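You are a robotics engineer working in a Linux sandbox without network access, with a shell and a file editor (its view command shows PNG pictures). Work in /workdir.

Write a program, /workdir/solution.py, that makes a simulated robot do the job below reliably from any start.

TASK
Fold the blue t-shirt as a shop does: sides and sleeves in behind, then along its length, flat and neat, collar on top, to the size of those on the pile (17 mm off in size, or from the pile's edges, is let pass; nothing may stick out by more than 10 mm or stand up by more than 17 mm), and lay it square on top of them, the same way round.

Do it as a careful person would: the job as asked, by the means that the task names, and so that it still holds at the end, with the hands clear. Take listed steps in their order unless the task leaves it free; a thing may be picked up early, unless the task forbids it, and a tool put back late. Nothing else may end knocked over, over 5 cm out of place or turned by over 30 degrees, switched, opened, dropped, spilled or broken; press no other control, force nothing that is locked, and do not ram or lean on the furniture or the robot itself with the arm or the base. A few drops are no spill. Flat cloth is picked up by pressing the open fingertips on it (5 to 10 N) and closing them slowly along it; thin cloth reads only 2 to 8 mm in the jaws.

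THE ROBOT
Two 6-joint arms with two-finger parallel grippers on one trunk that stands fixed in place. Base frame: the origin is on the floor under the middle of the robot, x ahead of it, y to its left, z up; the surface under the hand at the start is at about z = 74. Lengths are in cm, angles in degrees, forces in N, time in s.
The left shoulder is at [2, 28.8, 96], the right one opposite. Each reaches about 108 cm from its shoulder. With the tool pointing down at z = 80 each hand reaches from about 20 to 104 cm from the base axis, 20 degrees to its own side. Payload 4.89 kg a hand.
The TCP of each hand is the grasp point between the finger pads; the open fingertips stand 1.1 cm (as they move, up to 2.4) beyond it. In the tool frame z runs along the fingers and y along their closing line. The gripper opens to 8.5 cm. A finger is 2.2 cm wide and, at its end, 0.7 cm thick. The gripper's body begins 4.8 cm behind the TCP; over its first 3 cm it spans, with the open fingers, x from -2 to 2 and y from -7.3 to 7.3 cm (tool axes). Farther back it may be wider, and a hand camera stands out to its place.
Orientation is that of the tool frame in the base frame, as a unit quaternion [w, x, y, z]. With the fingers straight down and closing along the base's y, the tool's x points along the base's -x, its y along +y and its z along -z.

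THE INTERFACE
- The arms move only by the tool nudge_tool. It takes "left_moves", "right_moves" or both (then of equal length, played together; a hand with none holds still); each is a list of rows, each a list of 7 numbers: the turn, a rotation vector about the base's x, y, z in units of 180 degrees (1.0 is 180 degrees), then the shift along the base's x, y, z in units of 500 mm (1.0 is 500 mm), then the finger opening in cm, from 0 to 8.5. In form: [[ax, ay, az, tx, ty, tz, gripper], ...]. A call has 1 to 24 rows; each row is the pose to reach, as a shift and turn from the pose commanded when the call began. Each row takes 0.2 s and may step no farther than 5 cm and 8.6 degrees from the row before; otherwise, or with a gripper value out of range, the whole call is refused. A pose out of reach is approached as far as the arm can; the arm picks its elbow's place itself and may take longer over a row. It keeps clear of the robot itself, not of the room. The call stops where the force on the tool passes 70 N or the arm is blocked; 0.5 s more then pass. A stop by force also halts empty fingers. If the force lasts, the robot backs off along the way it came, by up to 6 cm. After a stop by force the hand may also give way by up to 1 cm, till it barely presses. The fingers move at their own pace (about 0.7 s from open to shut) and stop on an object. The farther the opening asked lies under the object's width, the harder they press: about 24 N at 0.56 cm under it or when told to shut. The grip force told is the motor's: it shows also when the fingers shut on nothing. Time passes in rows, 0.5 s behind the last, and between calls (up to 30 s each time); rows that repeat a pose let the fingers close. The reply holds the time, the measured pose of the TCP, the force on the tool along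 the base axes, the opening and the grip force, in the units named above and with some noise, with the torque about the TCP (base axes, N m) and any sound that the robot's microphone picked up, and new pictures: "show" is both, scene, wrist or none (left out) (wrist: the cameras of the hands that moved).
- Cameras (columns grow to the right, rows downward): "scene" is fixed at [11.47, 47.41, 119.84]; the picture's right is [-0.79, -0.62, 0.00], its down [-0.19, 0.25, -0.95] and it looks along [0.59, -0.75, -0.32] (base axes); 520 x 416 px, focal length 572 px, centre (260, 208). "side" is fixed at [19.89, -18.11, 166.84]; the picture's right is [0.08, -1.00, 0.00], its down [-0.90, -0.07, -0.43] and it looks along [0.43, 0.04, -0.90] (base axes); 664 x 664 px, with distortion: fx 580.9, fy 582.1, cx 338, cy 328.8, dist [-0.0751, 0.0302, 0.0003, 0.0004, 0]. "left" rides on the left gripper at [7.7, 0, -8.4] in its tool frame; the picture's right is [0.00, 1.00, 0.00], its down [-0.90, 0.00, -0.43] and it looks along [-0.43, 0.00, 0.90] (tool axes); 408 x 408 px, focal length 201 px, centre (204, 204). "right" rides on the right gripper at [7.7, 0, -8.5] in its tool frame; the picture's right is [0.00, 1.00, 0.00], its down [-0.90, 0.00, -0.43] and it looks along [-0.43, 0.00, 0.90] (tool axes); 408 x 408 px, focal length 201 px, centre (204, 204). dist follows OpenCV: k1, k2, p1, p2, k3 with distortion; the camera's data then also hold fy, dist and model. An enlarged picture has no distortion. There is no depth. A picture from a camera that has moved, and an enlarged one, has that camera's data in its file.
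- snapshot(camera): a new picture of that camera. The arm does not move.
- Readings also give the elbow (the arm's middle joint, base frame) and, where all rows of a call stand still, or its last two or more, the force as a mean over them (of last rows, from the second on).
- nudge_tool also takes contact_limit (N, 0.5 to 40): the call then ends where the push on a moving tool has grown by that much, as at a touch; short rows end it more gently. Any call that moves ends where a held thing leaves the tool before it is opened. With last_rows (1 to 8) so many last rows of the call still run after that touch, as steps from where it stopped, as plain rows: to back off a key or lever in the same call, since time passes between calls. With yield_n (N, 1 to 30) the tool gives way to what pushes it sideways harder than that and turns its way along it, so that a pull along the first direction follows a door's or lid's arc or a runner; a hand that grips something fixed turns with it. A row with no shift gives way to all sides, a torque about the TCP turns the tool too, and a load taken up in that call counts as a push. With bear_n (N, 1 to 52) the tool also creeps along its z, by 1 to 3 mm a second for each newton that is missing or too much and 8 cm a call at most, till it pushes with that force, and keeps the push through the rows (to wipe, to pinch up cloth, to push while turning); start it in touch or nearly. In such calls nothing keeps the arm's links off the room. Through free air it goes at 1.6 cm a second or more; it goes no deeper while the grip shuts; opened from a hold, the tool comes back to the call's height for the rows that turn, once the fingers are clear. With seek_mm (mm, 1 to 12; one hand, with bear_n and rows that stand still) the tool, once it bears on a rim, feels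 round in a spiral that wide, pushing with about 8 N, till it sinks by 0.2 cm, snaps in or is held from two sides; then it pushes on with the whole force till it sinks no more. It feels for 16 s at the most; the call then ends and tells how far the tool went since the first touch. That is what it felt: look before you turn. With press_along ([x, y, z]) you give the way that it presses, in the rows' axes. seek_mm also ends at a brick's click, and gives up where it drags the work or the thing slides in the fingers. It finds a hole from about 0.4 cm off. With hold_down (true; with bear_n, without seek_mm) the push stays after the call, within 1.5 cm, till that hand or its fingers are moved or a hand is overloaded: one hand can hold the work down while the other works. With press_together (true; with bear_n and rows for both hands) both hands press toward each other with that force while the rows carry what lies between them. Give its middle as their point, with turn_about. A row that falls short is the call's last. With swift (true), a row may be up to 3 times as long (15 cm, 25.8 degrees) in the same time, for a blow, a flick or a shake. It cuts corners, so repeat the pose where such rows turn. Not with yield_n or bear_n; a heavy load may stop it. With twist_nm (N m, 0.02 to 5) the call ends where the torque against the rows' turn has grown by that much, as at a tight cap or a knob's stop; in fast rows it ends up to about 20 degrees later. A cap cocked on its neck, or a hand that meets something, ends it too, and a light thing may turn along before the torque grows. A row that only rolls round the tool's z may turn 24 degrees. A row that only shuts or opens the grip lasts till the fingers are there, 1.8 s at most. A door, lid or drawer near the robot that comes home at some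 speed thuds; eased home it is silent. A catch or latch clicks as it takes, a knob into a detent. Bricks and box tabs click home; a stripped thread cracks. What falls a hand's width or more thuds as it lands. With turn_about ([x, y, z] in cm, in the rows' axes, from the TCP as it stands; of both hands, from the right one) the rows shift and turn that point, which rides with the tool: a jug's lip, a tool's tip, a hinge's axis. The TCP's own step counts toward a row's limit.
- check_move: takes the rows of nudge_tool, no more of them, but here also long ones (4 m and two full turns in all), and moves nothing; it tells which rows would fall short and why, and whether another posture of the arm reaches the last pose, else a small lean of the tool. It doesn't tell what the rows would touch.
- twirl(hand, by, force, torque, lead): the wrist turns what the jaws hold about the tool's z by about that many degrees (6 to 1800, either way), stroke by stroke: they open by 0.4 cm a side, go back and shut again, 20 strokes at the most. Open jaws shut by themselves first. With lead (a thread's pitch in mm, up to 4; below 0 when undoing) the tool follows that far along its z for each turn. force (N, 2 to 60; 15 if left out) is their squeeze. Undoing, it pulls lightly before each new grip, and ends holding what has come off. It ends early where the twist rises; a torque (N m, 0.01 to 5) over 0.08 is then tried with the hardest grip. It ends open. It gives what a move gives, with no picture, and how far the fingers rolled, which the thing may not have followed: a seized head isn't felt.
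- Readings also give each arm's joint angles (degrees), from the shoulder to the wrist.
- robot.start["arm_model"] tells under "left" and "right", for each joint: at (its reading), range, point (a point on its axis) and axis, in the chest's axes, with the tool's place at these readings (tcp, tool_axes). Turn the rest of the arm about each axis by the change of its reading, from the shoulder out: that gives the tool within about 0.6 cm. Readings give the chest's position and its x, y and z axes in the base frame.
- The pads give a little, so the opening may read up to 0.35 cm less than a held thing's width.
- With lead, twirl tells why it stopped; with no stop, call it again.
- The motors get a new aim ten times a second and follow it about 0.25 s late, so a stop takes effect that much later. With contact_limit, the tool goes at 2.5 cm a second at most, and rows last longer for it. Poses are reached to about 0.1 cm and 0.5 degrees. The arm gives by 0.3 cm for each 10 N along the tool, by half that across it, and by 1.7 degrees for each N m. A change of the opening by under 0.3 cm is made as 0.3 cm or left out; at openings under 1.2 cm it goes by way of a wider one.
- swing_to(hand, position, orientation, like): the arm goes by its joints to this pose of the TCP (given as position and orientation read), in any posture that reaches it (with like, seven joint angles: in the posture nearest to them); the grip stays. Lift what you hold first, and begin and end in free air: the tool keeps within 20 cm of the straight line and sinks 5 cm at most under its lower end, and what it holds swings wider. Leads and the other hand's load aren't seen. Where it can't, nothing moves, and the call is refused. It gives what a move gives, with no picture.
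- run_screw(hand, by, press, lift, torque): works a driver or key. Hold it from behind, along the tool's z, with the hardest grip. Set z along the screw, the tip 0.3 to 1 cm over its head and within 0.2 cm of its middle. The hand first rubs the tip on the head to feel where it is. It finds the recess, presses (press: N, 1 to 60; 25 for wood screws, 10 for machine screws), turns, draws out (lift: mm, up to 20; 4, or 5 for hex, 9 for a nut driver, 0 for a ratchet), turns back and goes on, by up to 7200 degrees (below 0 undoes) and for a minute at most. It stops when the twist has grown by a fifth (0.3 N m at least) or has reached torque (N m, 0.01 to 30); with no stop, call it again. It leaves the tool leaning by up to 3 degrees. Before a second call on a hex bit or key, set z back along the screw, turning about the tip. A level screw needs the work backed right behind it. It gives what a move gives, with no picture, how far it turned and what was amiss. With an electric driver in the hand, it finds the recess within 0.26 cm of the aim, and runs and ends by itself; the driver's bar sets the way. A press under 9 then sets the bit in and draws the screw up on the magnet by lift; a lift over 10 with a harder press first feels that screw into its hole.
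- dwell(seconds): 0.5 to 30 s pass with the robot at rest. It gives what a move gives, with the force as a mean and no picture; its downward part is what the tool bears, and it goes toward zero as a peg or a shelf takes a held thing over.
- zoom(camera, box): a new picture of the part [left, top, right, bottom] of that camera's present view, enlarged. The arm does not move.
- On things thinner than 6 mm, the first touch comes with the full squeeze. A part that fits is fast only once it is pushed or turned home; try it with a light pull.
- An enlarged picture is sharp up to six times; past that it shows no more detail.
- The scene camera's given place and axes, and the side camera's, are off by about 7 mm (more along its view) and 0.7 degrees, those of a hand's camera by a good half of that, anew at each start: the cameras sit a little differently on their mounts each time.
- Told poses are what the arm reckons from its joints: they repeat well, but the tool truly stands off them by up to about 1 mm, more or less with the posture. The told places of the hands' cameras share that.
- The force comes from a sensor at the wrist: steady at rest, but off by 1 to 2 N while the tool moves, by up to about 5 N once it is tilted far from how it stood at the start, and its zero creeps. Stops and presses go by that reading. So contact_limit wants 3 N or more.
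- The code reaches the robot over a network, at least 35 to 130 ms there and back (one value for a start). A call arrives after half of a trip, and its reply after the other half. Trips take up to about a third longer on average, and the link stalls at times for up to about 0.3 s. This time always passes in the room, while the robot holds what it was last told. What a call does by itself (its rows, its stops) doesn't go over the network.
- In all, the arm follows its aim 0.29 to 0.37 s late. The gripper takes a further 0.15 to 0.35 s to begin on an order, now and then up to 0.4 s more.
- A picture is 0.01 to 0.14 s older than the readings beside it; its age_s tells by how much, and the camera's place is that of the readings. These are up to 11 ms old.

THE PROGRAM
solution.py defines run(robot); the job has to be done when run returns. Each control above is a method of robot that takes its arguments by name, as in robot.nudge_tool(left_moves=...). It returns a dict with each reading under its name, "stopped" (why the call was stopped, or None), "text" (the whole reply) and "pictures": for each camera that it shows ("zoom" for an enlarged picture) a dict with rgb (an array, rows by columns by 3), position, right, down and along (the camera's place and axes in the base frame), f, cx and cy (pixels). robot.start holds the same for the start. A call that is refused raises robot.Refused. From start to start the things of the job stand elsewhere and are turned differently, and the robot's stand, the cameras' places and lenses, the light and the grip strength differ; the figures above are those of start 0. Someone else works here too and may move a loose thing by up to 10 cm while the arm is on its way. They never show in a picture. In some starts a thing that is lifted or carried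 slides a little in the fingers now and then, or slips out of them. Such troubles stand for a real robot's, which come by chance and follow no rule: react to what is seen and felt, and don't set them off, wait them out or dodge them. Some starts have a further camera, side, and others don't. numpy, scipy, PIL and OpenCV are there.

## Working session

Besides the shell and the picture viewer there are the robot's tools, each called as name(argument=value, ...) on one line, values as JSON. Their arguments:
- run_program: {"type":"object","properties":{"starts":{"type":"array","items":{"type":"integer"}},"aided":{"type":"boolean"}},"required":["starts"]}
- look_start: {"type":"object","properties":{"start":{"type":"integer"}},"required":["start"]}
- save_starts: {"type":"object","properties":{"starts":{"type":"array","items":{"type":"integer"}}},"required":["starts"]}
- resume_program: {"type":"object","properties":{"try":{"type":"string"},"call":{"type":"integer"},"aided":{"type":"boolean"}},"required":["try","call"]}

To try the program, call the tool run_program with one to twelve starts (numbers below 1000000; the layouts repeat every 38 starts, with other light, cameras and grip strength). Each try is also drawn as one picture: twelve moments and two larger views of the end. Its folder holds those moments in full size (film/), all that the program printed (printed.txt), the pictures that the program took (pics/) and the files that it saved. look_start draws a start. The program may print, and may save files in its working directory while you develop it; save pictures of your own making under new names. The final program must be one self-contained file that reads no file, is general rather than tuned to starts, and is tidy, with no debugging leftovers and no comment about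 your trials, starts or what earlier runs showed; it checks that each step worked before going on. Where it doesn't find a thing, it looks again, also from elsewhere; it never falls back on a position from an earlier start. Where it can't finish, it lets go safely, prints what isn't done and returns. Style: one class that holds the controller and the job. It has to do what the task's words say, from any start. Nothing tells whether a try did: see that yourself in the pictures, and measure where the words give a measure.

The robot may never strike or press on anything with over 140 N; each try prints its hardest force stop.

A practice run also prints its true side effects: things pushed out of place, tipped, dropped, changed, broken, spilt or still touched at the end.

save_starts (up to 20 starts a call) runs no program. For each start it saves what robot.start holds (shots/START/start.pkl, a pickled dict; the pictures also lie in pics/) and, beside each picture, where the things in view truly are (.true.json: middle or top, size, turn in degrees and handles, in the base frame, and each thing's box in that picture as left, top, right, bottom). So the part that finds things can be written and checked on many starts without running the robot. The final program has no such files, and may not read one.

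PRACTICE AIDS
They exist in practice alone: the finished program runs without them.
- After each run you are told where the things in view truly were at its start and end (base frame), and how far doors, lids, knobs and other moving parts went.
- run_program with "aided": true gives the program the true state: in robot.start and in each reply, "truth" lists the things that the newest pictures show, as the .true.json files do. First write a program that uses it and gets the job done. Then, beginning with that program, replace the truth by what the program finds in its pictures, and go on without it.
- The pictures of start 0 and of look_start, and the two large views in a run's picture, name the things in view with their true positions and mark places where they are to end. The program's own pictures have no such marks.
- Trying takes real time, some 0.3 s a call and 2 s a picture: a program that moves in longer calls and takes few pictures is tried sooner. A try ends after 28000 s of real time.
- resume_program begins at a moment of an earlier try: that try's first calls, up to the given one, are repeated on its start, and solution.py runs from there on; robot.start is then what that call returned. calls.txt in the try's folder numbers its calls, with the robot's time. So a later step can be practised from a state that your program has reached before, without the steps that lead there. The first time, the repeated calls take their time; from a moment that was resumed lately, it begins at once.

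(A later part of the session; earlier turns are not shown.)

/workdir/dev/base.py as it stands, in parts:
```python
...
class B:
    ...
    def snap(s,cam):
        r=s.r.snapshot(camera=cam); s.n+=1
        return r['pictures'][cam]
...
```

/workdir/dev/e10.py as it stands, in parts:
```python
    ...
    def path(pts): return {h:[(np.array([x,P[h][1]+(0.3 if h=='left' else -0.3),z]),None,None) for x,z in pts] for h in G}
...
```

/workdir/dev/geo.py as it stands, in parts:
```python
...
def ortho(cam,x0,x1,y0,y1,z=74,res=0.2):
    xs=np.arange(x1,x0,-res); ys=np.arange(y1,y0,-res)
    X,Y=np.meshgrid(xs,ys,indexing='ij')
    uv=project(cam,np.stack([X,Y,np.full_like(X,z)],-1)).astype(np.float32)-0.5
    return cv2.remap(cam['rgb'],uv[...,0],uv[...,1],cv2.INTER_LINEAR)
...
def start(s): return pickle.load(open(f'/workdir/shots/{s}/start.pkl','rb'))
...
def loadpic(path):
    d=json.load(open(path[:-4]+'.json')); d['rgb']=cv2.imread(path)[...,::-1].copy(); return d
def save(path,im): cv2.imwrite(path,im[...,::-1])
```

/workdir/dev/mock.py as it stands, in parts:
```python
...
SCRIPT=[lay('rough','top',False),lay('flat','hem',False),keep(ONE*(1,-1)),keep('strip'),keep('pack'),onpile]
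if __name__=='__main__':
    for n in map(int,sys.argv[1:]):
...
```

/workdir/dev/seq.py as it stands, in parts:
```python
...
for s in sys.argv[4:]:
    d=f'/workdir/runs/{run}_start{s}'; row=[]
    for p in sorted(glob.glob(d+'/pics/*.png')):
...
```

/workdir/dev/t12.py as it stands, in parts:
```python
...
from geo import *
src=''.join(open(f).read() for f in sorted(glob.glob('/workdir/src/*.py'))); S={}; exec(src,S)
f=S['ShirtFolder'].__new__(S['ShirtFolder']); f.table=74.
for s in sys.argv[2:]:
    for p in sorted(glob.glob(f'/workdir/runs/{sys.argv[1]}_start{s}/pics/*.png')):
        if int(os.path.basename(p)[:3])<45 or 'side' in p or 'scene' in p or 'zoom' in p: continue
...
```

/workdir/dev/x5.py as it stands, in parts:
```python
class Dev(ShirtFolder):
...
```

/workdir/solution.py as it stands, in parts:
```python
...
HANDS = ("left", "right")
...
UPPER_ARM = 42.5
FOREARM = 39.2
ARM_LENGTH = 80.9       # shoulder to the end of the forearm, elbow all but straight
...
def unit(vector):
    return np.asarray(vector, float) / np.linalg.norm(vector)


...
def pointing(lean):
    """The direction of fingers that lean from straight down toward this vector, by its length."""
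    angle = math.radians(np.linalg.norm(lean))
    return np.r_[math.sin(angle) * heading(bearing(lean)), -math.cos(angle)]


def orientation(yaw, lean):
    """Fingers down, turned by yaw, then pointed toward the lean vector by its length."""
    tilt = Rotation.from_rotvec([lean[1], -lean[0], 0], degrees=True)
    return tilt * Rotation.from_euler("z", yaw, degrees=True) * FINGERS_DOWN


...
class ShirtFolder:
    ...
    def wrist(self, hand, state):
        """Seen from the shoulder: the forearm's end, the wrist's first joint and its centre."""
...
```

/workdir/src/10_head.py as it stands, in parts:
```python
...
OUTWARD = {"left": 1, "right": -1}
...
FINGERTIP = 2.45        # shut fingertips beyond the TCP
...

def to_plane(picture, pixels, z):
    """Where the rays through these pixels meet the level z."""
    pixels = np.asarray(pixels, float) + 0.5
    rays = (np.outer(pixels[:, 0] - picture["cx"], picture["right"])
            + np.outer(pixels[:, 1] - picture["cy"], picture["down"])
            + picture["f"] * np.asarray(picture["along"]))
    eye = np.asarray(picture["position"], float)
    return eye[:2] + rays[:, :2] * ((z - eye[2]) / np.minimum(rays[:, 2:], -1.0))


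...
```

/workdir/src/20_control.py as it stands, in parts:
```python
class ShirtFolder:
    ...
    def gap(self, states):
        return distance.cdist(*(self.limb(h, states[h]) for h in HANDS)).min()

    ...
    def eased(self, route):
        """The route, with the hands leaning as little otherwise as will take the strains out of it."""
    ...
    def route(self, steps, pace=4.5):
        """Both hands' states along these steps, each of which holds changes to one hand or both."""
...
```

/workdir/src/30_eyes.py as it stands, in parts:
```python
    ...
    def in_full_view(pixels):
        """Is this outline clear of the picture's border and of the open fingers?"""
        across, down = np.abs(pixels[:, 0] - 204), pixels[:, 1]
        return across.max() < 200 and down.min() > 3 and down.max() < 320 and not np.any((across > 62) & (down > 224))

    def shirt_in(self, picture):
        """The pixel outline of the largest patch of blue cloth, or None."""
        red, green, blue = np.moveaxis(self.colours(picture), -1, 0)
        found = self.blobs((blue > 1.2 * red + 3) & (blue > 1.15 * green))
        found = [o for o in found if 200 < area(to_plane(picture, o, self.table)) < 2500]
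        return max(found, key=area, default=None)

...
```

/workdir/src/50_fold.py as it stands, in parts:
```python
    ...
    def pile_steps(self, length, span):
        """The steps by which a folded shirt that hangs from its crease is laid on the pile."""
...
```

View /workdir/out/a.png

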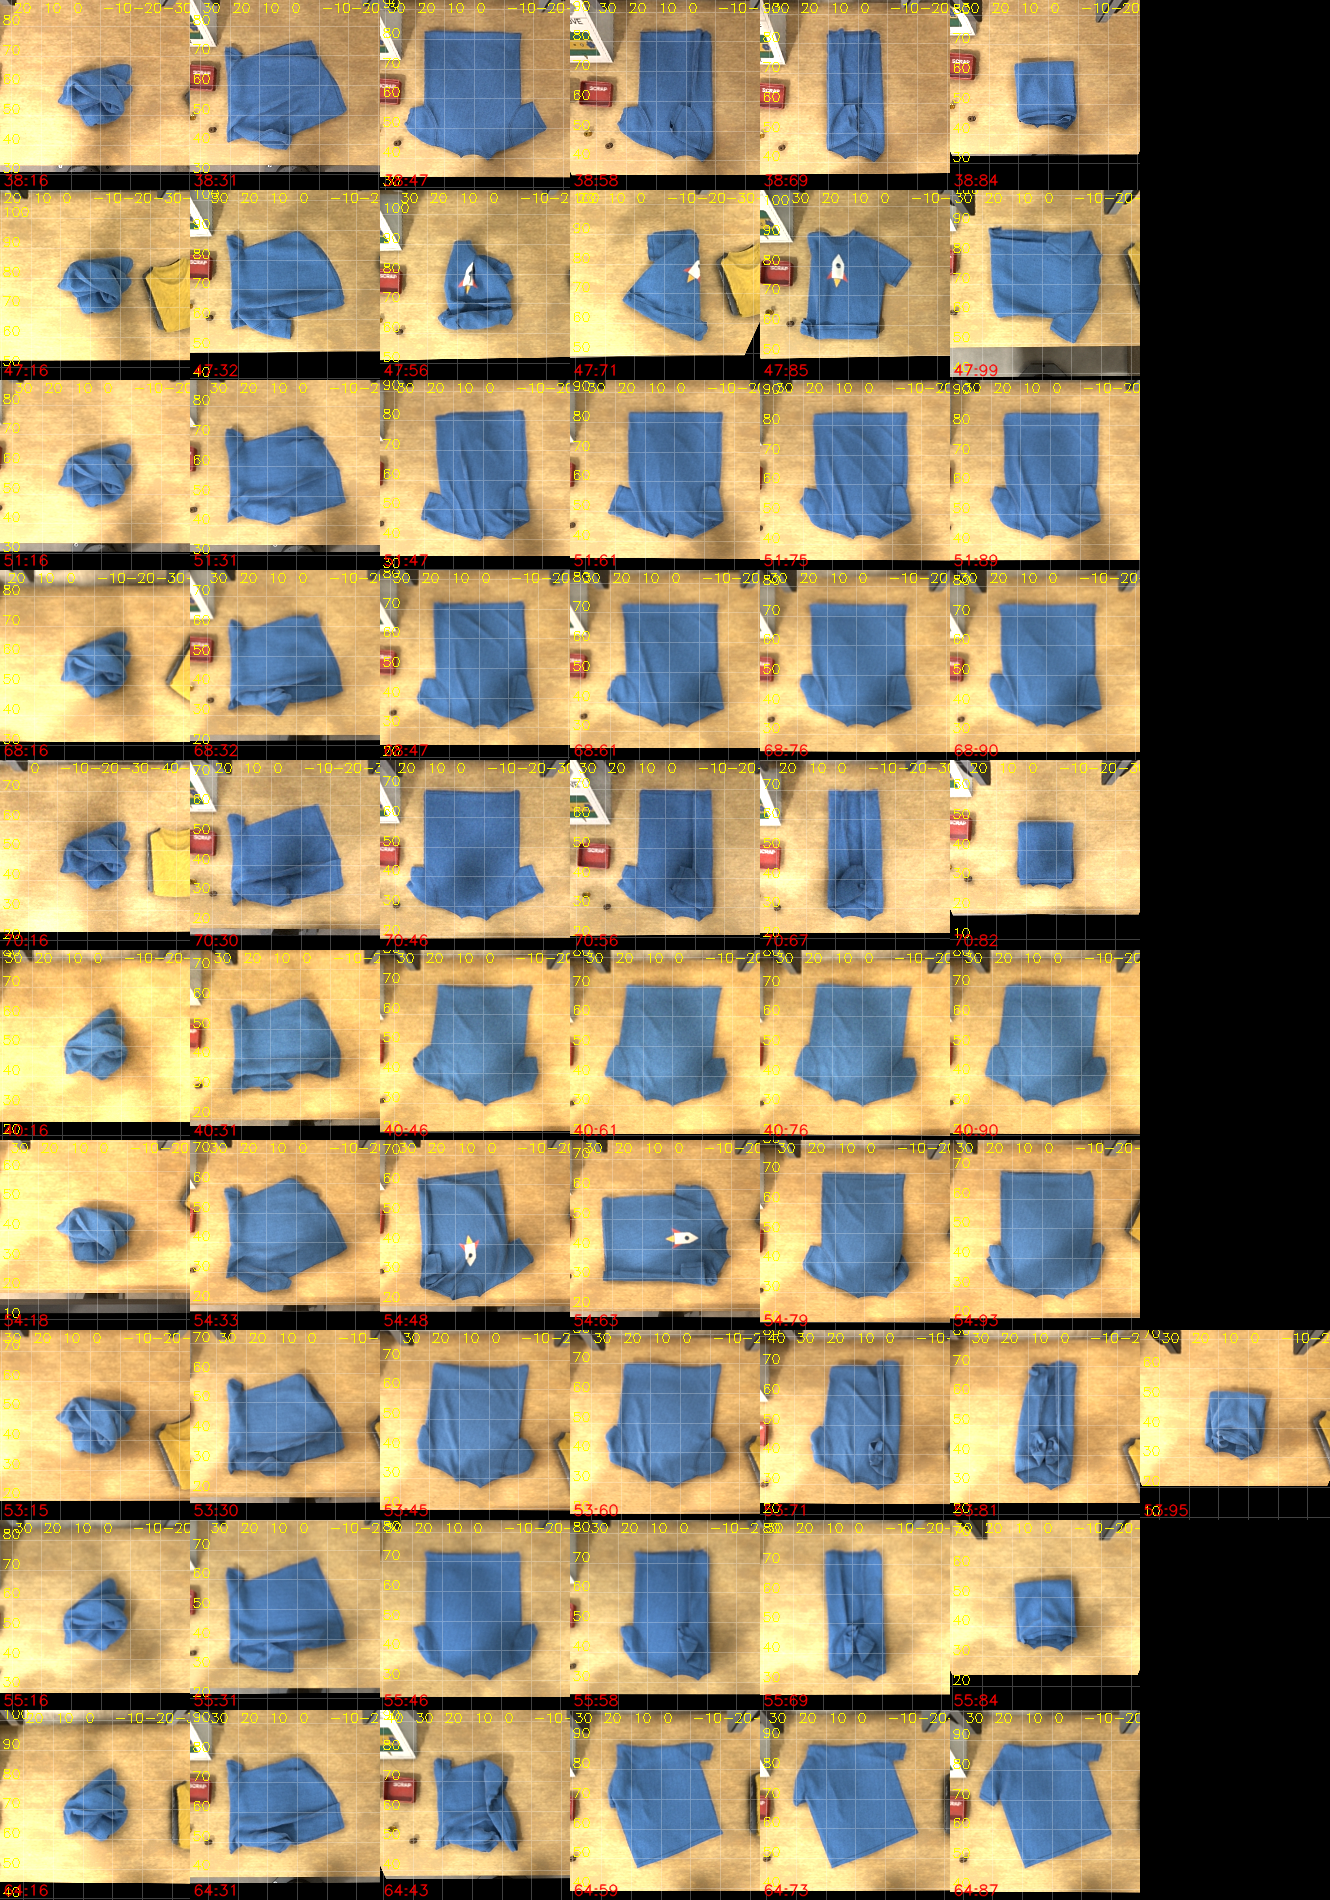

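```bash
cd /workdir; for s in 47 64 55; do echo == $s; grep -v "^    T" runs/023_start$s/log.txt | grep -B3 -m1 -e "passed its limit" | cut -c1-330; done; for s in 38 70 53 55 41 75 54; do echo == $s; grep -v "^    T" runs/023_start$s/log.txt | grep -B2 -m1 -e "other arm" | cut -c1-250; done; python - <<'E'
import sys; sys.path.insert(0,'dev')
from geo import *
s=start(0); import pprint; pprint.pprint(s['arm_model']['right'],width=200)
E
```

```text
== 47
    ! ["stopped in row 1 (left hand): the force on the tool changed by as much as was asked (hand on the other arm); the commanded pose now lies on the row's line, as far along as the tool got"]
[33] nudg follow<carry t=79 |l [42.2, 6.6, 121.9] F49 w0.32 g27 |r [43.2, -6.8, 121.0] F51 w0.32 g27
[34] nudg follow<carry t=80 |l [42.6, 6.8, 120.2] F3 w0.32 g27 |r [43.6, -6.9, 118.9] F4 w0.32 g27
    ! ['stops so far: 1, the hardest at 85 N', 'stopped in row 3 (right hand): the force on the tool passed its limit at 85 N (the readings are from after the stop) (hand on the other arm); the commanded pose is now the measured one']
== 64
[26] nudg follow<pinch t=57 |l [68.8, -6.8, 77.0] F48 w3.5 g0 |r [56.7, -13.9, 77.4] F48 w3.57 g0
[27] nudg pinch<relay t=64 |l [69.0, -6.9, 76.6] F51 w0.46 g7 |r [56.6, -13.9, 77.0] F49 w0.23 g31
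[28] nudg follow<carry t=65 |l [70.2, -7.8, 78.4] F2 w0.42 g6 |r [55.8, -13.2, 78.7] F3 w0.23 g31
    ! ['stops so far: 1, the hardest at 77 N', 'stopped in row 3 (left hand): the force on the tool passed its limit at 77 N (the readings are from after the stop) (hand on the other arm); the commanded pose is now the measured one']
== 55
[9] snap look<find t=0
[10] nudg follow<see_pile t=13 |l [45.3, -14.6, 108.4] F1 w8.53 g0 |r [45.2, -46.0, 86.4] F1 w0.0 g18
[11] nudg follow<see_pile t=17 |l [45.2, -14.4, 108.4] F2 w8.53 g0 |r [45.2, -45.9, 80.1] F6 w0.0 g18
    ! ['stops so far: 1, the hardest at 70 N', 'stopped in row 20 (right hand): the force on the tool passed its limit at 70 N (the readings are from after the stop); the commanded pose is now the measured one']
== 38
[68] nudg follow<carry t=169 |l [59.0, -36.8, 103.7] F2 w0.48 g38 |r [67.4, -51.4, 103.8] F3 w0.6 g38
[69] nudg follow<carry t=172 |l [47.1, -43.9, 87.4] F2 w0.48 g38 |r [54.8, -58.5, 87.2] F3 w0.6 g37
    ! ['left hand out of reach, approached as far as the arm can: row 12 (row 12: the arm would meet the other arm; short by 2.0 cm and 1.0 degrees)', 'right hand out of reach, approached as far as the arm can: row 12 (row 12: the arm would meet the 
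== 70
[68] nudg follow<carry t=152 |l [57.6, -40.7, 103.1] F3 w0.65 g40 |r [58.3, -56.1, 103.3] F2 w0.65 g40
[69] nudg follow<carry t=155 |l [44.6, -41.6, 87.8] F3 w0.65 g39 |r [43.6, -56.7, 86.4] F3 w0.65 g40
    ! ['left hand out of reach, approached as far as the arm can: row 10 (row 10: the arm would meet the other arm; short by 2.0 cm and 1.0 degrees)']
== 53
[78] nudg follow<carry t=183 |l [44.9, -21.1, 103.2] F2 w0.72 g10 |r [52.7, -33.3, 102.0] F4 w0.67 g15
[79] nudg follow<carry t=188 |l [32.1, -26.3, 87.3] F3 w0.67 g10 |r [39.0, -39.0, 85.3] F5 w0.67 g16
    ! ['left hand out of reach, approached as far as the arm can: row 18 (row 18: the arm would meet the other arm; short by 1.7 cm and 4.0 degrees)']
== 55
    ! ['stops so far: 1, the hardest at 70 N']
[70] nudg follow<carry t=165 |l [41.9, -36.7, 84.0] F3 w0.51 g25 |r [37.9, -52.4, 83.6] F1 w0.68 g25
    ! ['left hand out of reach, approached as far as the arm can: row 14 (row 14: the arm would meet the other arm; short by 2.1 cm and 6.0 degrees)', 'stops so far: 1, the hardest at 70 N']
== 41
[104] nudg follow<let_go t=270 |l [47.3, -23.8, 81.0] F4 w3.05 g0 |r [52.1, -38.7, 81.4] F1 w3.0 g0
[105] nudg follow<let_go t=271 |l [47.2, -23.8, 81.0] F5 w3.05 g0 |r [51.1, -39.0, 81.6] F1 w3.0 g0
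    ! ['left hand out of reach, approached as far as the arm can: row 1 (row 1: the arm would meet the other arm; short by 1.9 cm and 0.0 degrees)', 'right hand out of reach, approached as far as the arm can: row 1 (row 1: the arm would meet the othe
== 75
[48] nudg follow<let_go t=118 |l [58.6, -5.1, 77.4] F2 w1.98 g0 |r [87.9, 3.9, 77.3] F4 w2.01 g0
[49] nudg follow<let_go t=120 |l [58.8, -9.7, 83.9] F1 w1.98 g0 |r [88.0, -1.0, 85.8] F3 w2.01 g0
    ! ['left hand out of reach, approached as far as the arm can: row 5 (row 5: the arm would meet the other arm; short by 2.0 cm and 0.0 degrees)']
== 54
[31] nudg follow<carry t=65 |l [29.9, 15.9, 100.5] F1 w0.2 g30 |r [45.0, -13.5, 100.4] F1 w0.36 g33
[32] nudg follow<carry t=69 |l [27.0, -20.4, 121.5] F1 w0.2 g29 |r [58.8, -21.0, 121.4] F1 w0.36 g33
    ! ['left hand out of reach, approached as far as the arm can: row 16 (row 16: the arm would meet the other arm; short by 0.7 cm and 1.0 degrees)']
{'at': [-19.99, 4.42, 0.0, 104.66, 109.16, 89.96, -19.98],
 'axis': [[0.0, 0.0, 1.0], [0.3419, 0.9397, 0.0], [0.0, 0.0, 0.0], [0.3419, 0.9397, 0.0], [-0.3419, -0.9397, 0.0], [-0.9397, 0.3419, -0.0014], [0.0016, 0.0002, -1.0]],
 'point': [[6.0, -42.0, 0.0], [10.72, -29.03, 0.0], [10.72, -29.03, 0.0], [9.32, -42.46, 42.37], [44.13, -55.13, 29.56], [48.47, -43.19, 29.56], [57.89, -46.61, 19.57]],
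 'range': [[-170.0, 170.0], [-95.0, 112.0], [0.0, 0.0], [2.0, 164.0], [-66.0, 273.0], [-170.0, 170.0], [-175.0, 175.0]],
 'slides': [False, False, False, False, False, False, False],
 'tcp': [57.91, -46.61, 5.37],
 'tool_axes': [[-1.0, 0.0003, -0.0016], [0.0003, 1.0, 0.0002], [0.0016, 0.0002, -1.0]]}
```

View /workdir/runs/023_start41/film.png

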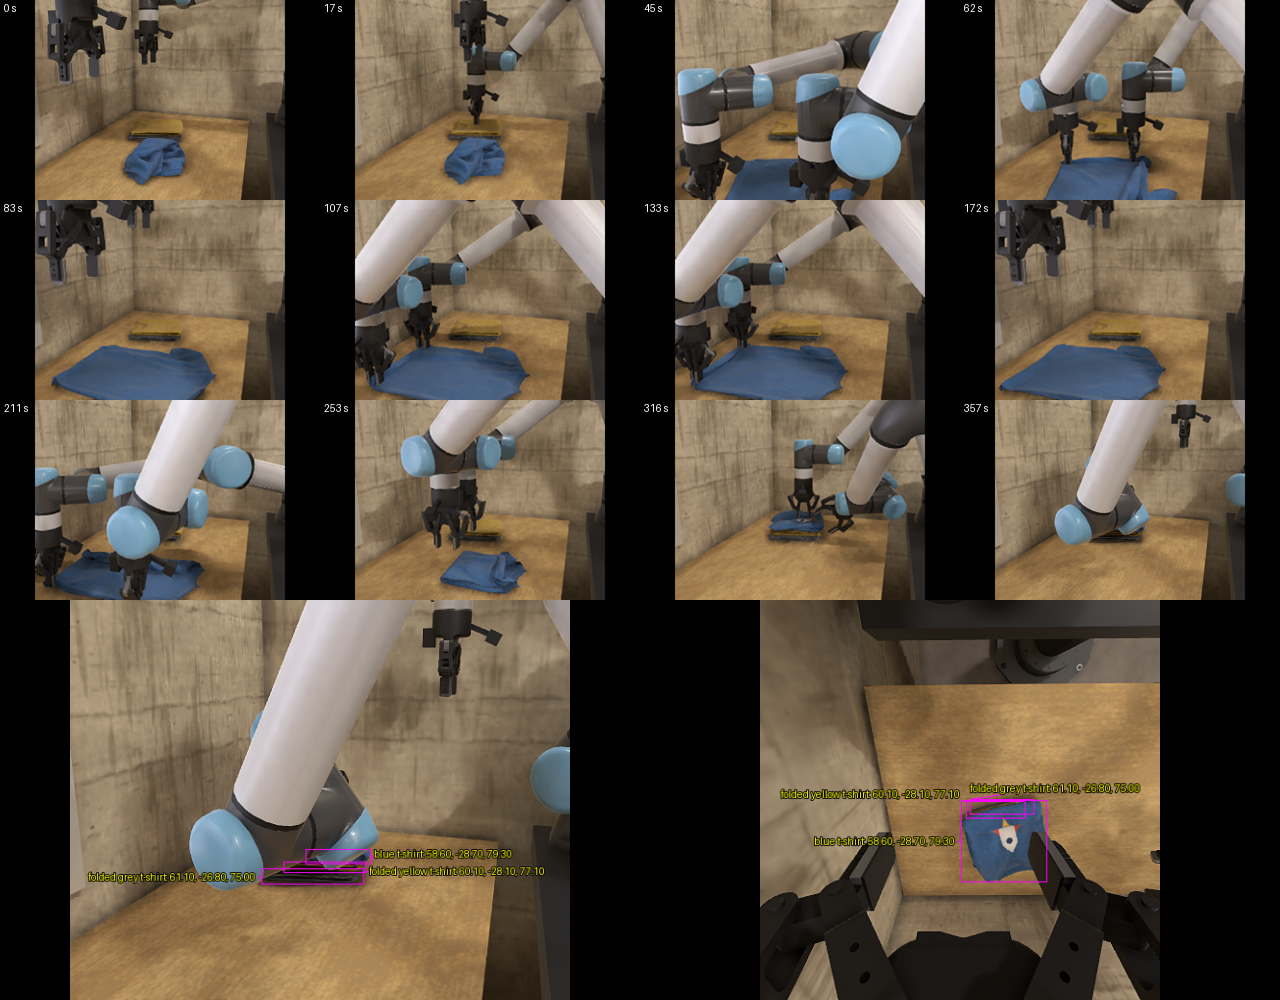

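```bash
cd /workdir; cat dev/x4.py; cat dev/t10.py | head -30; for s in 38 47 51 41 68 70 40 75 54 53 55 64; do grep -m2 -A1 "follow<see_pile" runs/023_start$s/log.txt | tail -2 | cut -c1-200 | tr '\n' ' ' | sed 's/.*|r//' | cut -c1-120; echo; done; sed -n 9,13p runs/023_start55/calls.txt | cut -c1-600
```

```text
@guarded
def run(robot):
    import pickle
    f=ShirtFolder(robot); f.move({'left':[dict(xy=(55,20),z=105,yaw=0,lean=0)],'right':[dict(xy=(55,-20),z=105,yaw=0,lean=0)]})
    rng=np.random.default_rng(int(robot.start['left_position'][0]*100)); out=[]
    for i in range(400):
        kind=i%4
        if kind<2:   # side by side
            mid=np.array([rng.uniform(27,75),rng.uniform(-52,5)]); way=rng.uniform(-33,33); span=rng.uniform(11,15); z=rng.uniform(75,103)
            lean=rng.uniform(0,45)*heading(way)+(0,rng.uniform(-20,5)); sp=rng.uniform(0,10)
            P=f.pair(mid,way+90,span); Y=f.side_by_side(way); Ln={'left':lean-sp*heading(way+90),'right':lean}
        else:
            line=rng.choice([0,180])+rng.uniform(-18,18); span=rng.uniform(24,34); z=rng.choice([75,rng.uniform(75,118)])
            mid=np.array([rng.uniform(40,75),rng.uniform(-22,22)]); P=f.pair(mid,line,span)
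            Y={h:f.yaw_for(h,P[h],line+90) for h in HANDS}; l=rng.uniform(-35,35)*heading(90)*(kind==3); Ln={h:l for h in HANDS}
        try: poses={h:f.pose(h,np.r_[P[h],z,Y[h],Ln[h],0]) for h in HANDS}
        except RuntimeError: continue
        o={}
        for h in HANDS:
            p,q=f.tool(h); o[h+'_moves']=[[*((poses[h][1]*q.inv()).as_rotvec()/np.pi).tolist(),*((poses[h][0]-p)/50).tolist(),1.0]]
        r=robot.check_move(**o)
        if i<6: say(r)
        out.append((kind,{h:(np.r_[P[h],z],Y[h],f.lean_to_reach(h,np.r_[P[h],z],Ln[h])) for h in HANDS},r['text']))
    pickle.dump(out,open('cm.pkl','wb'))
import sys,re,glob,pickle; sys.path[:0]=['/workdir','/workdir/dev']
import os; os.chdir('/tmp')
from solution import *; from geo import *
from scipy.spatial.distance import cdist
class Rb: start=start(0)
f=ShirtFolder(Rb); D=[]
for s in (0,2): D+=pickle.load(open(f'/workdir/runs/022_start{s}/cm.pkl','rb'))
import collections
print(collections.Counter((k<2,tuple(sorted(set(re.findall(r"row 1: ([^;]*);",t))))) for k,c,t in D))
for side in (True,False):
  rows=[]
  for k,c,t in D:
    if (k<2)!=side: continue
    L={h:f.limb(h,c[h][0],c[h][2]) for h in HANDS}
    d=cdist(L['left'],L['right']).min()
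    body=min(np.linalg.norm(np.maximum(0,[L[h][15:,0]-0,np.abs(L[h][15:,1])-30,L[h][15:,2]-96]),axis=0).min() for h in HANDS)
    rows.append((d,body,'other arm' in t,"body" in t,'every row' in t))
  R=np.array(rows,float)
  print('side' if side else 'line')
  print(' gap  ',[(b,int((R[(R[:,0]//1==b),2]).sum()),int((R[:,0]//1==b).sum())) for b in range(6,22)])
  print(' body ',[(b,int((R[(R[:,1]//2==b/2),3]).sum()),int((R[:,1]//2==b/2).sum())) for b in range(2,36,2)])
 [52.3, -50.8, 80.2] F3 w0.0 g28     ! ["stopped in row 19 (right hand): the force on the tool changed by as much as was

 [74.0, -39.0, 80.5] F1 w0.0 g18     ! ["stopped in row 17 (right hand): the force on the tool changed by as much as was

 [67.5, -43.1, 80.5] F1 w0.0 g36     ! ["stopped in row 18 (right hand): the force on the tool changed by as much as was

 [59.9, -28.2, 80.5] F0 w0.0 g23     ! ["stopped in row 17 (right hand): the force on the tool changed by as much as was

 [54.7, -46.3, 80.4] F1 w0.0 g31     ! ["stopped in row 18 (right hand): the force on the tool changed by as much as was

 [45.9, -49.0, 80.4] F0 w0.0 g32     ! ["stopped in row 17 (right hand): the force on the tool changed by as much as was

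 [54.5, -45.7, 80.5] F0 w0.0 g19     ! ["stopped in row 17 (right hand): the force on the tool changed by as much as was

 [69.6, -39.8, 80.5] F0 w0.0 g30     ! ["stopped in row 17 (right hand): the force on the tool changed by as much as was

 [53.7, -40.4, 80.5] F1 w0.0 g23     ! ["stopped in row 18 (right hand): the force on the tool changed by as much as was

 [36.7, -33.6, 80.5] F0 w0.0 g16     ! ["stopped in row 17 (right hand): the force on the tool changed by as much as was

 [45.2, -45.9, 80.1] F6 w0.0 g18     ! ['stops so far: 1, the hardest at 70 N', 'stopped in row 20 (right hand): the for

 [67.7, -39.0, 80.4] F1 w0.0 g23     ! ["stopped in row 18 (right hand): the force on the tool changed by as much as was

9 10.5 s snapshot
10 12.7 s nudge_tool
11 17.2 s nudge_tool
12 21.9 s nudge_tool
13 22.0 s snapshot
```

```bash
cd /workdir; cat > dev/t14.py <<'E'
import sys,re,glob,pickle; sys.path[:0]=['/workdir','/workdir/dev']
import os; os.chdir('/tmp')
from solution import *; from geo import *
from scipy.spatial.distance import cdist
class Rb: start=start(0)
f=ShirtFolder(Rb); D=[]
for s in (0,2): D+=pickle.load(open(f'/workdir/runs/022_start{s}/cm.pkl','rb'))
names=['upper','elbow','fore','w1','w2','hand','knuckle','cam']
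def caps(hand,state):
    end,joint,centre=f.wrist(hand,state); inward=unit(joint-end); link=unit(centre-joint); fg=pointing(state[4:6])
    reach=min(np.linalg.norm(end),ARM_LENGTH); along=(reach**2+UPPER_ARM**2-FOREARM**2)/(2*reach)
    upward=unit((0,0,1)-unit(end)*unit(end)[2]); elbow=along*unit(end)+math.sqrt(max(0,UPPER_ARM**2-along**2))*upward
    R=orientation(state[3],state[4:6]); tip=state[:3]-f.shoulder[hand]
    C=[(13.8*inward,elbow+13.8*inward,5),(elbow+14.7*inward,elbow+2.7*inward,5.5),(elbow+.7*inward,end+.7*inward,3.8),(end-1.3*inward,joint-.7*inward,4),
       (joint-2*link,centre,4),(centre-2*fg,centre+15*fg,4),(tip+R.apply((0,3.5,-8.5)),tip+R.apply((0,-3.5,-8.5)),2.2),(tip+R.apply((4,0,-13)),tip+R.apply((8,0,-11)),2.5)]
    P=np.linspace([c[0] for c in C],[c[1] for c in C],20).transpose(1,0,2)+f.shoulder[hand]
    return P.reshape(-1,3),np.repeat([c[2] for c in C],20)
def gaps(S):
    (a,ra),(b,rb)=[caps(h,S[h]) for h in HANDS]
    return (cdist(a,b)-ra[:,None]-rb).reshape(8,20,8,20).min(axis=(1,3))
if __name__=='__main__':
  rows=[]
  for k,c,t in D:
    S={h:np.r_[c[h][0],c[h][1],c[h][2],1] for h in HANDS}
    if 'body' in t: continue
    g=gaps(S); g2=g[:7,:7]; i=np.unravel_index(g2.argmin(),g2.shape)
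    m=re.findall(r"other arm; short by ([\d.]+)",t)
    rows.append((g2.min(),'other arm' in t,k,names[i[0]],names[i[1]],m,round(g.min(),1)))
  for b in np.arange(-3,8,.5):
    R=[r for r in rows if b<=r[0]<b+.5]; print(b,sum(r[1] for r in R),len(R))
  print([(round(r[0],1),)+r[2:] for r in sorted(rows,key=lambda r:-r[0]) if r[1]][:25])
  print([(round(r[0],1),)+r[2:] for r in sorted(rows,key=lambda r:r[0]) if not r[1]][:15])
E
python dev/t14.py
```

```text
-3.0 0 0
-2.5 0 0
-2.0 1 1
-1.5 2 2
-1.0 0 0
-0.5 2 3
0.0 1 4
0.5 1 4
1.0 0 2
1.5 1 7
2.0 1 7
2.5 2 8
3.0 0 8
3.5 0 25
4.0 0 33
4.5 0 49
5.0 0 45
5.5 0 51
6.0 0 71
6.5 1 61
7.0 0 43
7.5 0 37
[(np.float64(6.6), 3, 'hand', 'elbow', ['1.0'], np.float64(3.1)), (np.float64(2.8), 3, 'hand', 'fore', ['11.5'], np.float64(2.8)), (np.float64(2.6), 1, 'hand', 'w2', ['2.6', '1.0'], np.float64(2.6)), (np.float64(2.1), 3, 'w2', 'knuckle', ['0.3'], np.float64(2.1)), (np.float64(1.5), 3, 'w2', 'elbow', ['1.2'], np.float64(1.5)), (np.float64(0.8), 3, 'knuckle', 'w2', ['0.6', '2.6'], np.float64(0.8)), (np.float64(0.2), 3, 'hand', 'w2', ['0.4'], np.float64(0.2)), (np.float64(-0.3), 3, 'hand', 'w2', ['3.6'], np.float64(-0.3)), (np.float64(-0.4), 0, 'hand', 'w2', ['1.3'], np.float64(-0.4)), (np.float64(-1.4), 1, 'hand', 'w2', ['2.6'], np.float64(-1.4)), (np.float64(-1.4), 0, 'w2', 'w2', ['2.0'], np.float64(-1.4)), (np.float64(-1.9), 1, 'hand', 'w2', ['6.4'], np.float64(-1.9)), (np.float64(-5.6), 1, 'hand', 'w2', ['10.7'], np.float64(-5.6)), (np.float64(-8.4), 1, 'w2', 'upper', ['13.2', '7.6'], np.float64(-8.4))]
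[(np.float64(-0.0), 1, 'hand', 'w2', [], np.float64(-0.0)), (np.float64(0.2), 2, 'hand', 'w2', [], np.float64(0.2)), (np.float64(0.3), 2, 'fore', 'hand', [], np.float64(0.3)), (np.float64(0.3), 0, 'w2', 'w2', [], np.float64(0.3)), (np.float64(0.7), 1, 'hand', 'w2', [], np.float64(0.7)), (np.float64(0.8), 3, 'hand', 'w2', [], np.float64(0.8)), (np.float64(0.8), 0, 'w2', 'w2', [], np.float64(0.8)), (np.float64(1.3), 0, 'hand', 'w2', [], np.float64(1.3)), (np.float64(1.3), 2, 'hand', 'w2', [], np.float64(1.3)), (np.float64(1.6), 0, 'hand', 'w2', [], np.float64(1.6)), (np.float64(1.7), 2, 'hand', 'w2', [], np.float64(1.7)), (np.float64(1.7), 0, 'knuckle', 'upper', [], np.float64(1.7)), (np.float64(1.8), 0, 'hand', 'w2', [], np.float64(1.8)), (np.float64(1.9), 1, 'hand', 'w2', [], np.float64(1.9)), (np.float64(1.9), 1, 'hand', 'w2', [], np.float64(1.9))]
```

```bash
cd /workdir; cat > dev/t15.py <<'E'
exec(open('/workdir/dev/t14.py').read().split("if __name__")[0])
for s in (38,70,53,55,41,75):
    T=open(f'/workdir/runs/023_start{s}/log.txt').read()
    var=re.search(r"> variant \S+ \[.*?\] (\S+)",T); pk=re.search(r"> package (\[.*?\]) (\S+) (\S+) (\S+) pile (\[.*?\]) (\S+) (\S+) (\S+)",T)
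    b=re.search(r"> bench \S+ \S+ \S+ (\S+) .*pile \[.*?\] \S+ \S+ \S+ (\S+)",T)
    g=Dev(Rb); g.pile_lean=float(var.group(1)); g.right_wall=float(b.group(1)); g.pile_top=float(b.group(2)); g.pile=(np.array(eval(pk.group(5))),float(pk.group(6)),22.7,18.7)
    c=np.array(eval(pk.group(1))); span=max(12.6,float(pk.group(4))-4)+.5
    g.state={h:np.r_[c[0],c[1]+span/2*OUTWARD[h],104,-90*OUTWARD[h],0,0,0] for h in HANDS}
    lay=g.pile_steps(float(pk.group(3)),span); r=g.eased(g.route(lay[:4],3.5)); g.state=r[-1]; r=g.eased(g.route(lay[4:],3))
    print(s, re.findall(r"carry t=\d+ (.*)\n    ! \['\w+ hand out",T)[:1])
    for S in r[3:]:
        G=gaps(S); i=np.unravel_index(G.argmin(),G.shape)
        print('   ',[ (S[h][:3]-FINGERTIP*pointing(S[h][4:6])).round(1).tolist() for h in HANDS],[S[h][4:6].round().tolist() for h in HANDS],G.min().round(1),names[i[0]],names[i[1]],g.gap(S).round(1))
E
python dev/t15.py | awk '/^[0-9]/{print; n=0; next} {n++; if(n>3) print}' | cut -c1-130
```

```text
38 ['|l [47.1, -43.9, 87.4] F2 w0.48 g38 |r [54.8, -58.5, 87.2] F3 w0.6 g37']
    [[53.5, -40.2, 94.8], [61.7, -54.6, 94.9]] [[27.0, -1.0], [20.0, 11.0]] 4.6 hand w2 13.9
    [[52.0, -41.1, 93.1], [60.2, -55.4, 93.2]] [[28.0, -0.0], [21.0, 12.0]] 4.1 hand w2 13.4
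    [[50.5, -41.9, 91.4], [58.7, -56.3, 91.5]] [[29.0, 1.0], [22.0, 12.0]] 3.6 hand w2 13.1
    [[49.0, -42.8, 89.6], [57.1, -57.2, 89.7]] [[30.0, 1.0], [24.0, 14.0]] 3.3 hand w2 12.9
    [[47.4, -43.7, 87.8], [55.5, -58.1, 87.9]] [[32.0, 2.0], [26.0, 15.0]] 3.0 w2 upper 12.8
    [[45.8, -44.6, 86.0], [53.9, -59.0, 86.1]] [[34.0, 2.0], [28.0, 16.0]] 0.7 w2 upper 12.8
    [[44.2, -45.4, 84.2], [52.2, -59.9, 84.3]] [[35.0, 2.0], [31.0, 16.0]] -1.5 w2 upper 12.5
    [[42.3, -46.4, 83.1], [50.7, -60.6, 83.5]] [[40.0, 2.0], [25.0, 10.0]] -3.4 w2 upper 12.5
    [[40.4, -47.3, 82.1], [49.0, -61.4, 82.6]] [[44.0, 1.0], [23.0, 5.0]] -4.5 w2 upper 12.5
    [[38.6, -48.3, 81.0], [47.4, -62.2, 81.6]] [[47.0, -0.0], [21.0, 0.0]] -4.6 w2 upper 12.5
70 ['|l [44.6, -41.6, 87.8] F3 w0.65 g39 |r [43.6, -56.7, 86.4] F3 w0.65 g40']
    [[48.7, -41.4, 91.7], [49.0, -56.5, 91.7]] [[24.0, -3.0], [26.0, 2.0]] 4.4 hand w2 12.5
    [[46.9, -41.5, 89.9], [47.1, -56.5, 89.9]] [[26.0, -3.0], [29.0, 3.0]] 4.3 hand w2 12.5
    [[45.1, -41.5, 88.2], [45.3, -56.6, 88.1]] [[27.0, -3.0], [32.0, 3.0]] 3.2 w2 upper 12.5
    [[43.3, -41.5, 86.4], [43.6, -56.8, 86.3]] [[29.0, -4.0], [31.0, 7.0]] 1.3 w2 upper 12.5
    [[41.4, -41.5, 84.5], [41.9, -57.0, 84.6]] [[33.0, -4.0], [29.0, 10.0]] -1.5 w2 upper 12.5
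    [[39.3, -41.7, 83.5], [40.0, -57.1, 83.7]] [[35.0, -2.0], [26.0, 13.0]] -4.4 w2 upper 12.5
    [[37.2, -41.8, 82.5], [38.1, -57.3, 82.7]] [[38.0, -1.0], [24.0, 15.0]] -7.2 w2 upper 13.3
    [[35.1, -41.9, 81.5], [36.1, -57.5, 81.7]] [[40.0, 0.0], [24.0, 19.0]] -7.8 w2 upper 15.0
53 ['|l [32.1, -26.3, 87.3] F3 w0.67 g10 |r [39.0, -39.0, 85.3] F5 w0.67 g16']
    [[44.9, -21.1, 102.0], [52.6, -33.3, 100.9]] [[22.0, -1.0], [-17.0, -60.0]] 4.0 hand fore 12.5
    [[44.9, -21.1, 101.8], [52.6, -33.3, 100.7]] [[22.0, -1.0], [-17.0, -60.0]] 4.0 hand fore 12.5
    [[44.9, -21.1, 101.6], [52.6, -33.3, 100.5]] [[22.0, -1.0], [-16.0, -60.0]] 4.0 hand fore 12.5
    [[44.9, -21.1, 101.4], [52.6, -33.3, 100.3]] [[22.0, -1.0], [-16.0, -60.0]] 4.0 hand fore 12.5
    [[43.5, -21.7, 99.7], [51.2, -33.9, 98.5]] [[22.0, -2.0], [-16.0, -61.0]] 4.0 hand fore 12.5
    [[42.1, -22.3, 97.9], [49.8, -34.4, 96.7]] [[22.0, -1.0], [-16.0, -62.0]] 3.9 hand fore 12.5
    [[40.2, -23.1, 95.8], [47.9, -35.2, 94.6]] [[25.0, -0.0], [-13.0, -65.0]] 3.6 w1 w2 12.5
    [[38.3, -24.0, 93.8], [46.0, -36.0, 92.5]] [[26.0, -0.0], [-13.0, -66.0]] 3.1 w1 w2 12.5
    [[36.3, -24.7, 91.7], [44.1, -36.8, 90.5]] [[29.0, -1.0], [-13.0, -66.0]] 3.1 w1 w2 12.5
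    [[34.5, -25.4, 89.9], [42.4, -37.5, 88.7]] [[33.0, -2.0], [-11.0, -67.0]] 3.1 w1 w2 12.5
    [[32.8, -26.0, 88.0], [40.8, -38.2, 87.0]] [[38.0, -3.0], [-9.0, -67.0]] 1.0 hand upper 12.5
    [[31.0, -26.7, 86.1], [39.1, -38.9, 85.3]] [[44.0, -5.0], [-6.0, -66.0]] -0.9 hand upper 12.5
    [[29.2, -27.3, 84.1], [37.3, -39.6, 83.6]] [[50.0, -7.0], [-2.0, -65.0]] -2.6 hand upper 12.5
    [[27.3, -28.1, 83.0], [35.4, -40.4, 82.7]] [[53.0, -8.0], [1.0, -64.0]] -4.1 hand upper 12.5
    [[25.4, -28.8, 81.9], [33.5, -41.2, 81.8]] [[56.0, -9.0], [3.0, -62.0]] -5.3 hand upper 12.5
    [[23.5, -29.7, 80.9], [31.6, -42.1, 80.8]] [[59.0, -8.0], [4.0, -61.0]] -6.2 hand upper 12.5
55 ['|l [41.9, -36.7, 84.0] F3 w0.51 g25 |r [37.9, -52.4, 83.6] F1 w0.68 g25']
    [[53.1, -39.3, 95.1], [49.7, -54.6, 95.1]] [[24.0, -12.0], [22.0, -18.0]] 4.5 hand w2 12.5
    [[51.3, -38.9, 93.2], [47.8, -54.3, 93.2]] [[24.0, -9.0], [23.0, -16.0]] 4.5 hand w2 12.5
    [[49.4, -38.6, 91.3], [46.0, -54.0, 91.3]] [[25.0, -8.0], [24.0, -14.0]] 4.5 hand w2 12.5
    [[47.6, -38.2, 89.6], [44.2, -53.7, 89.6]] [[26.0, -8.0], [24.0, -12.0]] 4.5 hand w2 12.5
    [[45.9, -37.7, 87.8], [42.7, -53.4, 87.9]] [[27.0, -11.0], [20.0, -10.0]] 4.5 hand w2 12.5
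    [[44.1, -37.2, 86.0], [41.2, -53.1, 86.2]] [[28.0, -13.0], [15.0, -8.0]] 4.1 w2 w2 12.5
    [[42.3, -36.8, 84.1], [39.7, -52.8, 84.5]] [[32.0, -14.0], [11.0, -6.0]] 3.5 hand w2 12.5
    [[40.1, -36.5, 83.0], [37.9, -52.4, 83.6]] [[40.0, -12.0], [7.0, -4.0]] -0.3 w2 upper 13.4
    [[37.9, -36.1, 81.8], [36.1, -52.1, 82.6]] [[47.0, -12.0], [3.0, -2.0]] -5.1 hand upper 16.6
    [[35.8, -35.6, 80.6], [34.3, -51.7, 81.7]] [[53.0, -13.0], [-1.0, 0.0]] -7.4 hand upper 18.9
41 []
    [[58.9, -20.6, 89.9], [63.1, -35.2, 89.9]] [[26.0, 8.0], [26.0, 8.0]] 5.8 w2 w2 13.8
    [[57.2, -21.1, 88.1], [61.4, -35.7, 88.1]] [[29.0, 8.0], [29.0, 8.0]] 5.6 w2 w2 13.6
    [[55.4, -21.6, 86.3], [59.6, -36.2, 86.3]] [[31.0, 9.0], [31.0, 9.0]] 5.5 w2 w2 13.5
    [[53.6, -22.1, 84.5], [57.8, -36.7, 84.5]] [[34.0, 10.0], [34.0, 10.0]] 5.3 w2 w2 13.3
    [[51.5, -22.7, 83.4], [55.7, -37.3, 83.4]] [[40.0, 11.0], [40.0, 11.0]] 5.1 w2 w2 13.1
    [[49.4, -23.3, 82.2], [53.6, -37.9, 82.3]] [[46.0, 13.0], [45.0, 13.0]] 4.5 hand w2 12.5
    [[47.3, -23.8, 81.0], [52.0, -38.7, 81.5]] [[53.0, 13.0], [37.0, 17.0]] 3.3 hand w2 12.5
75 []
    [[74.1, -29.7, 95.9], [78.8, -44.4, 96.0]] [[31.0, -7.0], [21.0, -8.0]] 4.5 hand w2 12.5
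    [[72.2, -30.3, 93.8], [76.7, -45.0, 93.9]] [[26.0, -7.0], [24.0, -9.0]] 4.5 hand w2 12.5
    [[70.3, -30.9, 91.8], [74.5, -45.6, 91.7]] [[24.0, -8.0], [26.0, -10.0]] 4.5 hand w2 12.5
    [[68.6, -31.4, 90.0], [72.7, -46.0, 89.9]] [[24.0, -8.0], [29.0, -11.0]] 4.5 hand w2 12.5
    [[66.9, -31.9, 88.2], [71.0, -46.5, 88.1]] [[25.0, -9.0], [32.0, -12.0]] 4.5 hand w2 12.5
    [[65.1, -32.3, 86.5], [69.2, -46.9, 86.2]] [[26.0, -10.0], [35.0, -13.0]] 4.5 hand w2 12.5
    [[63.4, -32.8, 84.7], [67.4, -47.4, 84.4]] [[28.0, -11.0], [37.0, -14.0]] 4.5 hand w2 12.5
    [[61.3, -33.3, 83.6], [65.3, -47.9, 83.3]] [[32.0, -12.0], [44.0, -16.0]] 4.5 hand w2 12.5
    [[59.2, -33.9, 82.5], [63.2, -48.5, 82.1]] [[37.0, -13.0], [49.0, -17.0]] 4.5 hand w2 12.5
    [[57.2, -34.3, 81.4], [61.3, -49.0, 81.1]] [[42.0, -16.0], [49.0, -18.0]] 4.5 hand w2 12.5
```

```bash
cd /workdir; cat > dev/seq2.py <<'E'
# seq2.py run px start:first:last ... : top views with the true corners marked
import sys,re,glob; sys.path[:0]=['/workdir','/workdir/dev']
import os; os.chdir('/tmp')
import numpy as np, cv2
from geo import *
src=''.join(open(f).read() for f in sorted(glob.glob('/workdir/src/*.py'))); S={}; exec(src,S)
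f=S['ShirtFolder'].__new__(S['ShirtFolder']); f.table=74.
run,px=sys.argv[1],int(sys.argv[2]); H=float(os.environ.get('H',28)); ims=[]
for a in sys.argv[3:]:
    s,lo,hi=a.split(':'); d=f'/workdir/runs/{run}_start{s}'
    T=open(d+'/log.txt').read()
    snaps=re.findall(r"\[\d+\] snap[^\n]*\n(?:    T (\[\[.*?\]\]) (\[.*?\]) (\S+))?",T)
    pics=[p for p in sorted(glob.glob(d+'/pics/*.png')) if not os.path.basename(p).startswith('000')]
    for p,t in zip(pics,snaps):
        n=int(os.path.basename(p)[:3])
        if not int(lo)<=n<=int(hi) or 'side' in p or 'scene' in p or 'zoom' in p: continue
        P=loadpic(p); o=f.shirt_in(P)
        if o is None or not f.in_full_view(o): continue
        o=S['to_plane'](P,o,74.5); c=(o.min(0)+o.max(0))/2; res=2*H/px
        im=ortho(P,c[0]-H,c[0]+H,c[1]-H,c[1]+H,74.5,res)[:px,:px].astype(np.float32)
        b=np.median(im[px//2-30:px//2+30,px//2-30:px//2+30,2]); im=np.clip(im*170/b,0,255).astype(np.uint8).copy()
        if t[0]:
            for k,q in enumerate(eval(t[0])+[eval(t[1])]): cv2.circle(im,(int((c[1]+H-q[1])/res),int((c[0]+H-q[0])/res)),3,(255,0,0) if k<2 else (0,255,0),-1)
        cv2.putText(im,f'{s}:{n} {t[2]}',(3,px-5),0,0.5,(255,0,0),1,cv2.LINE_AA); ims.append(im)
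C=int(os.environ.get('C',4)); rows=[ims[i:i+C] for i in range(0,len(ims),C)]
save('/workdir/out/a.png',np.vstack([np.hstack(r+[np.zeros((px,px,3),np.uint8)]*(C-len(r))) for r in rows]))
E
python dev/seq2.py 023 380 51:25:62 68:25:62 40:25:62 38:25:47 70:25:46 53:25:45 55:25:46 41:25:45
```

```text
(no output)
```

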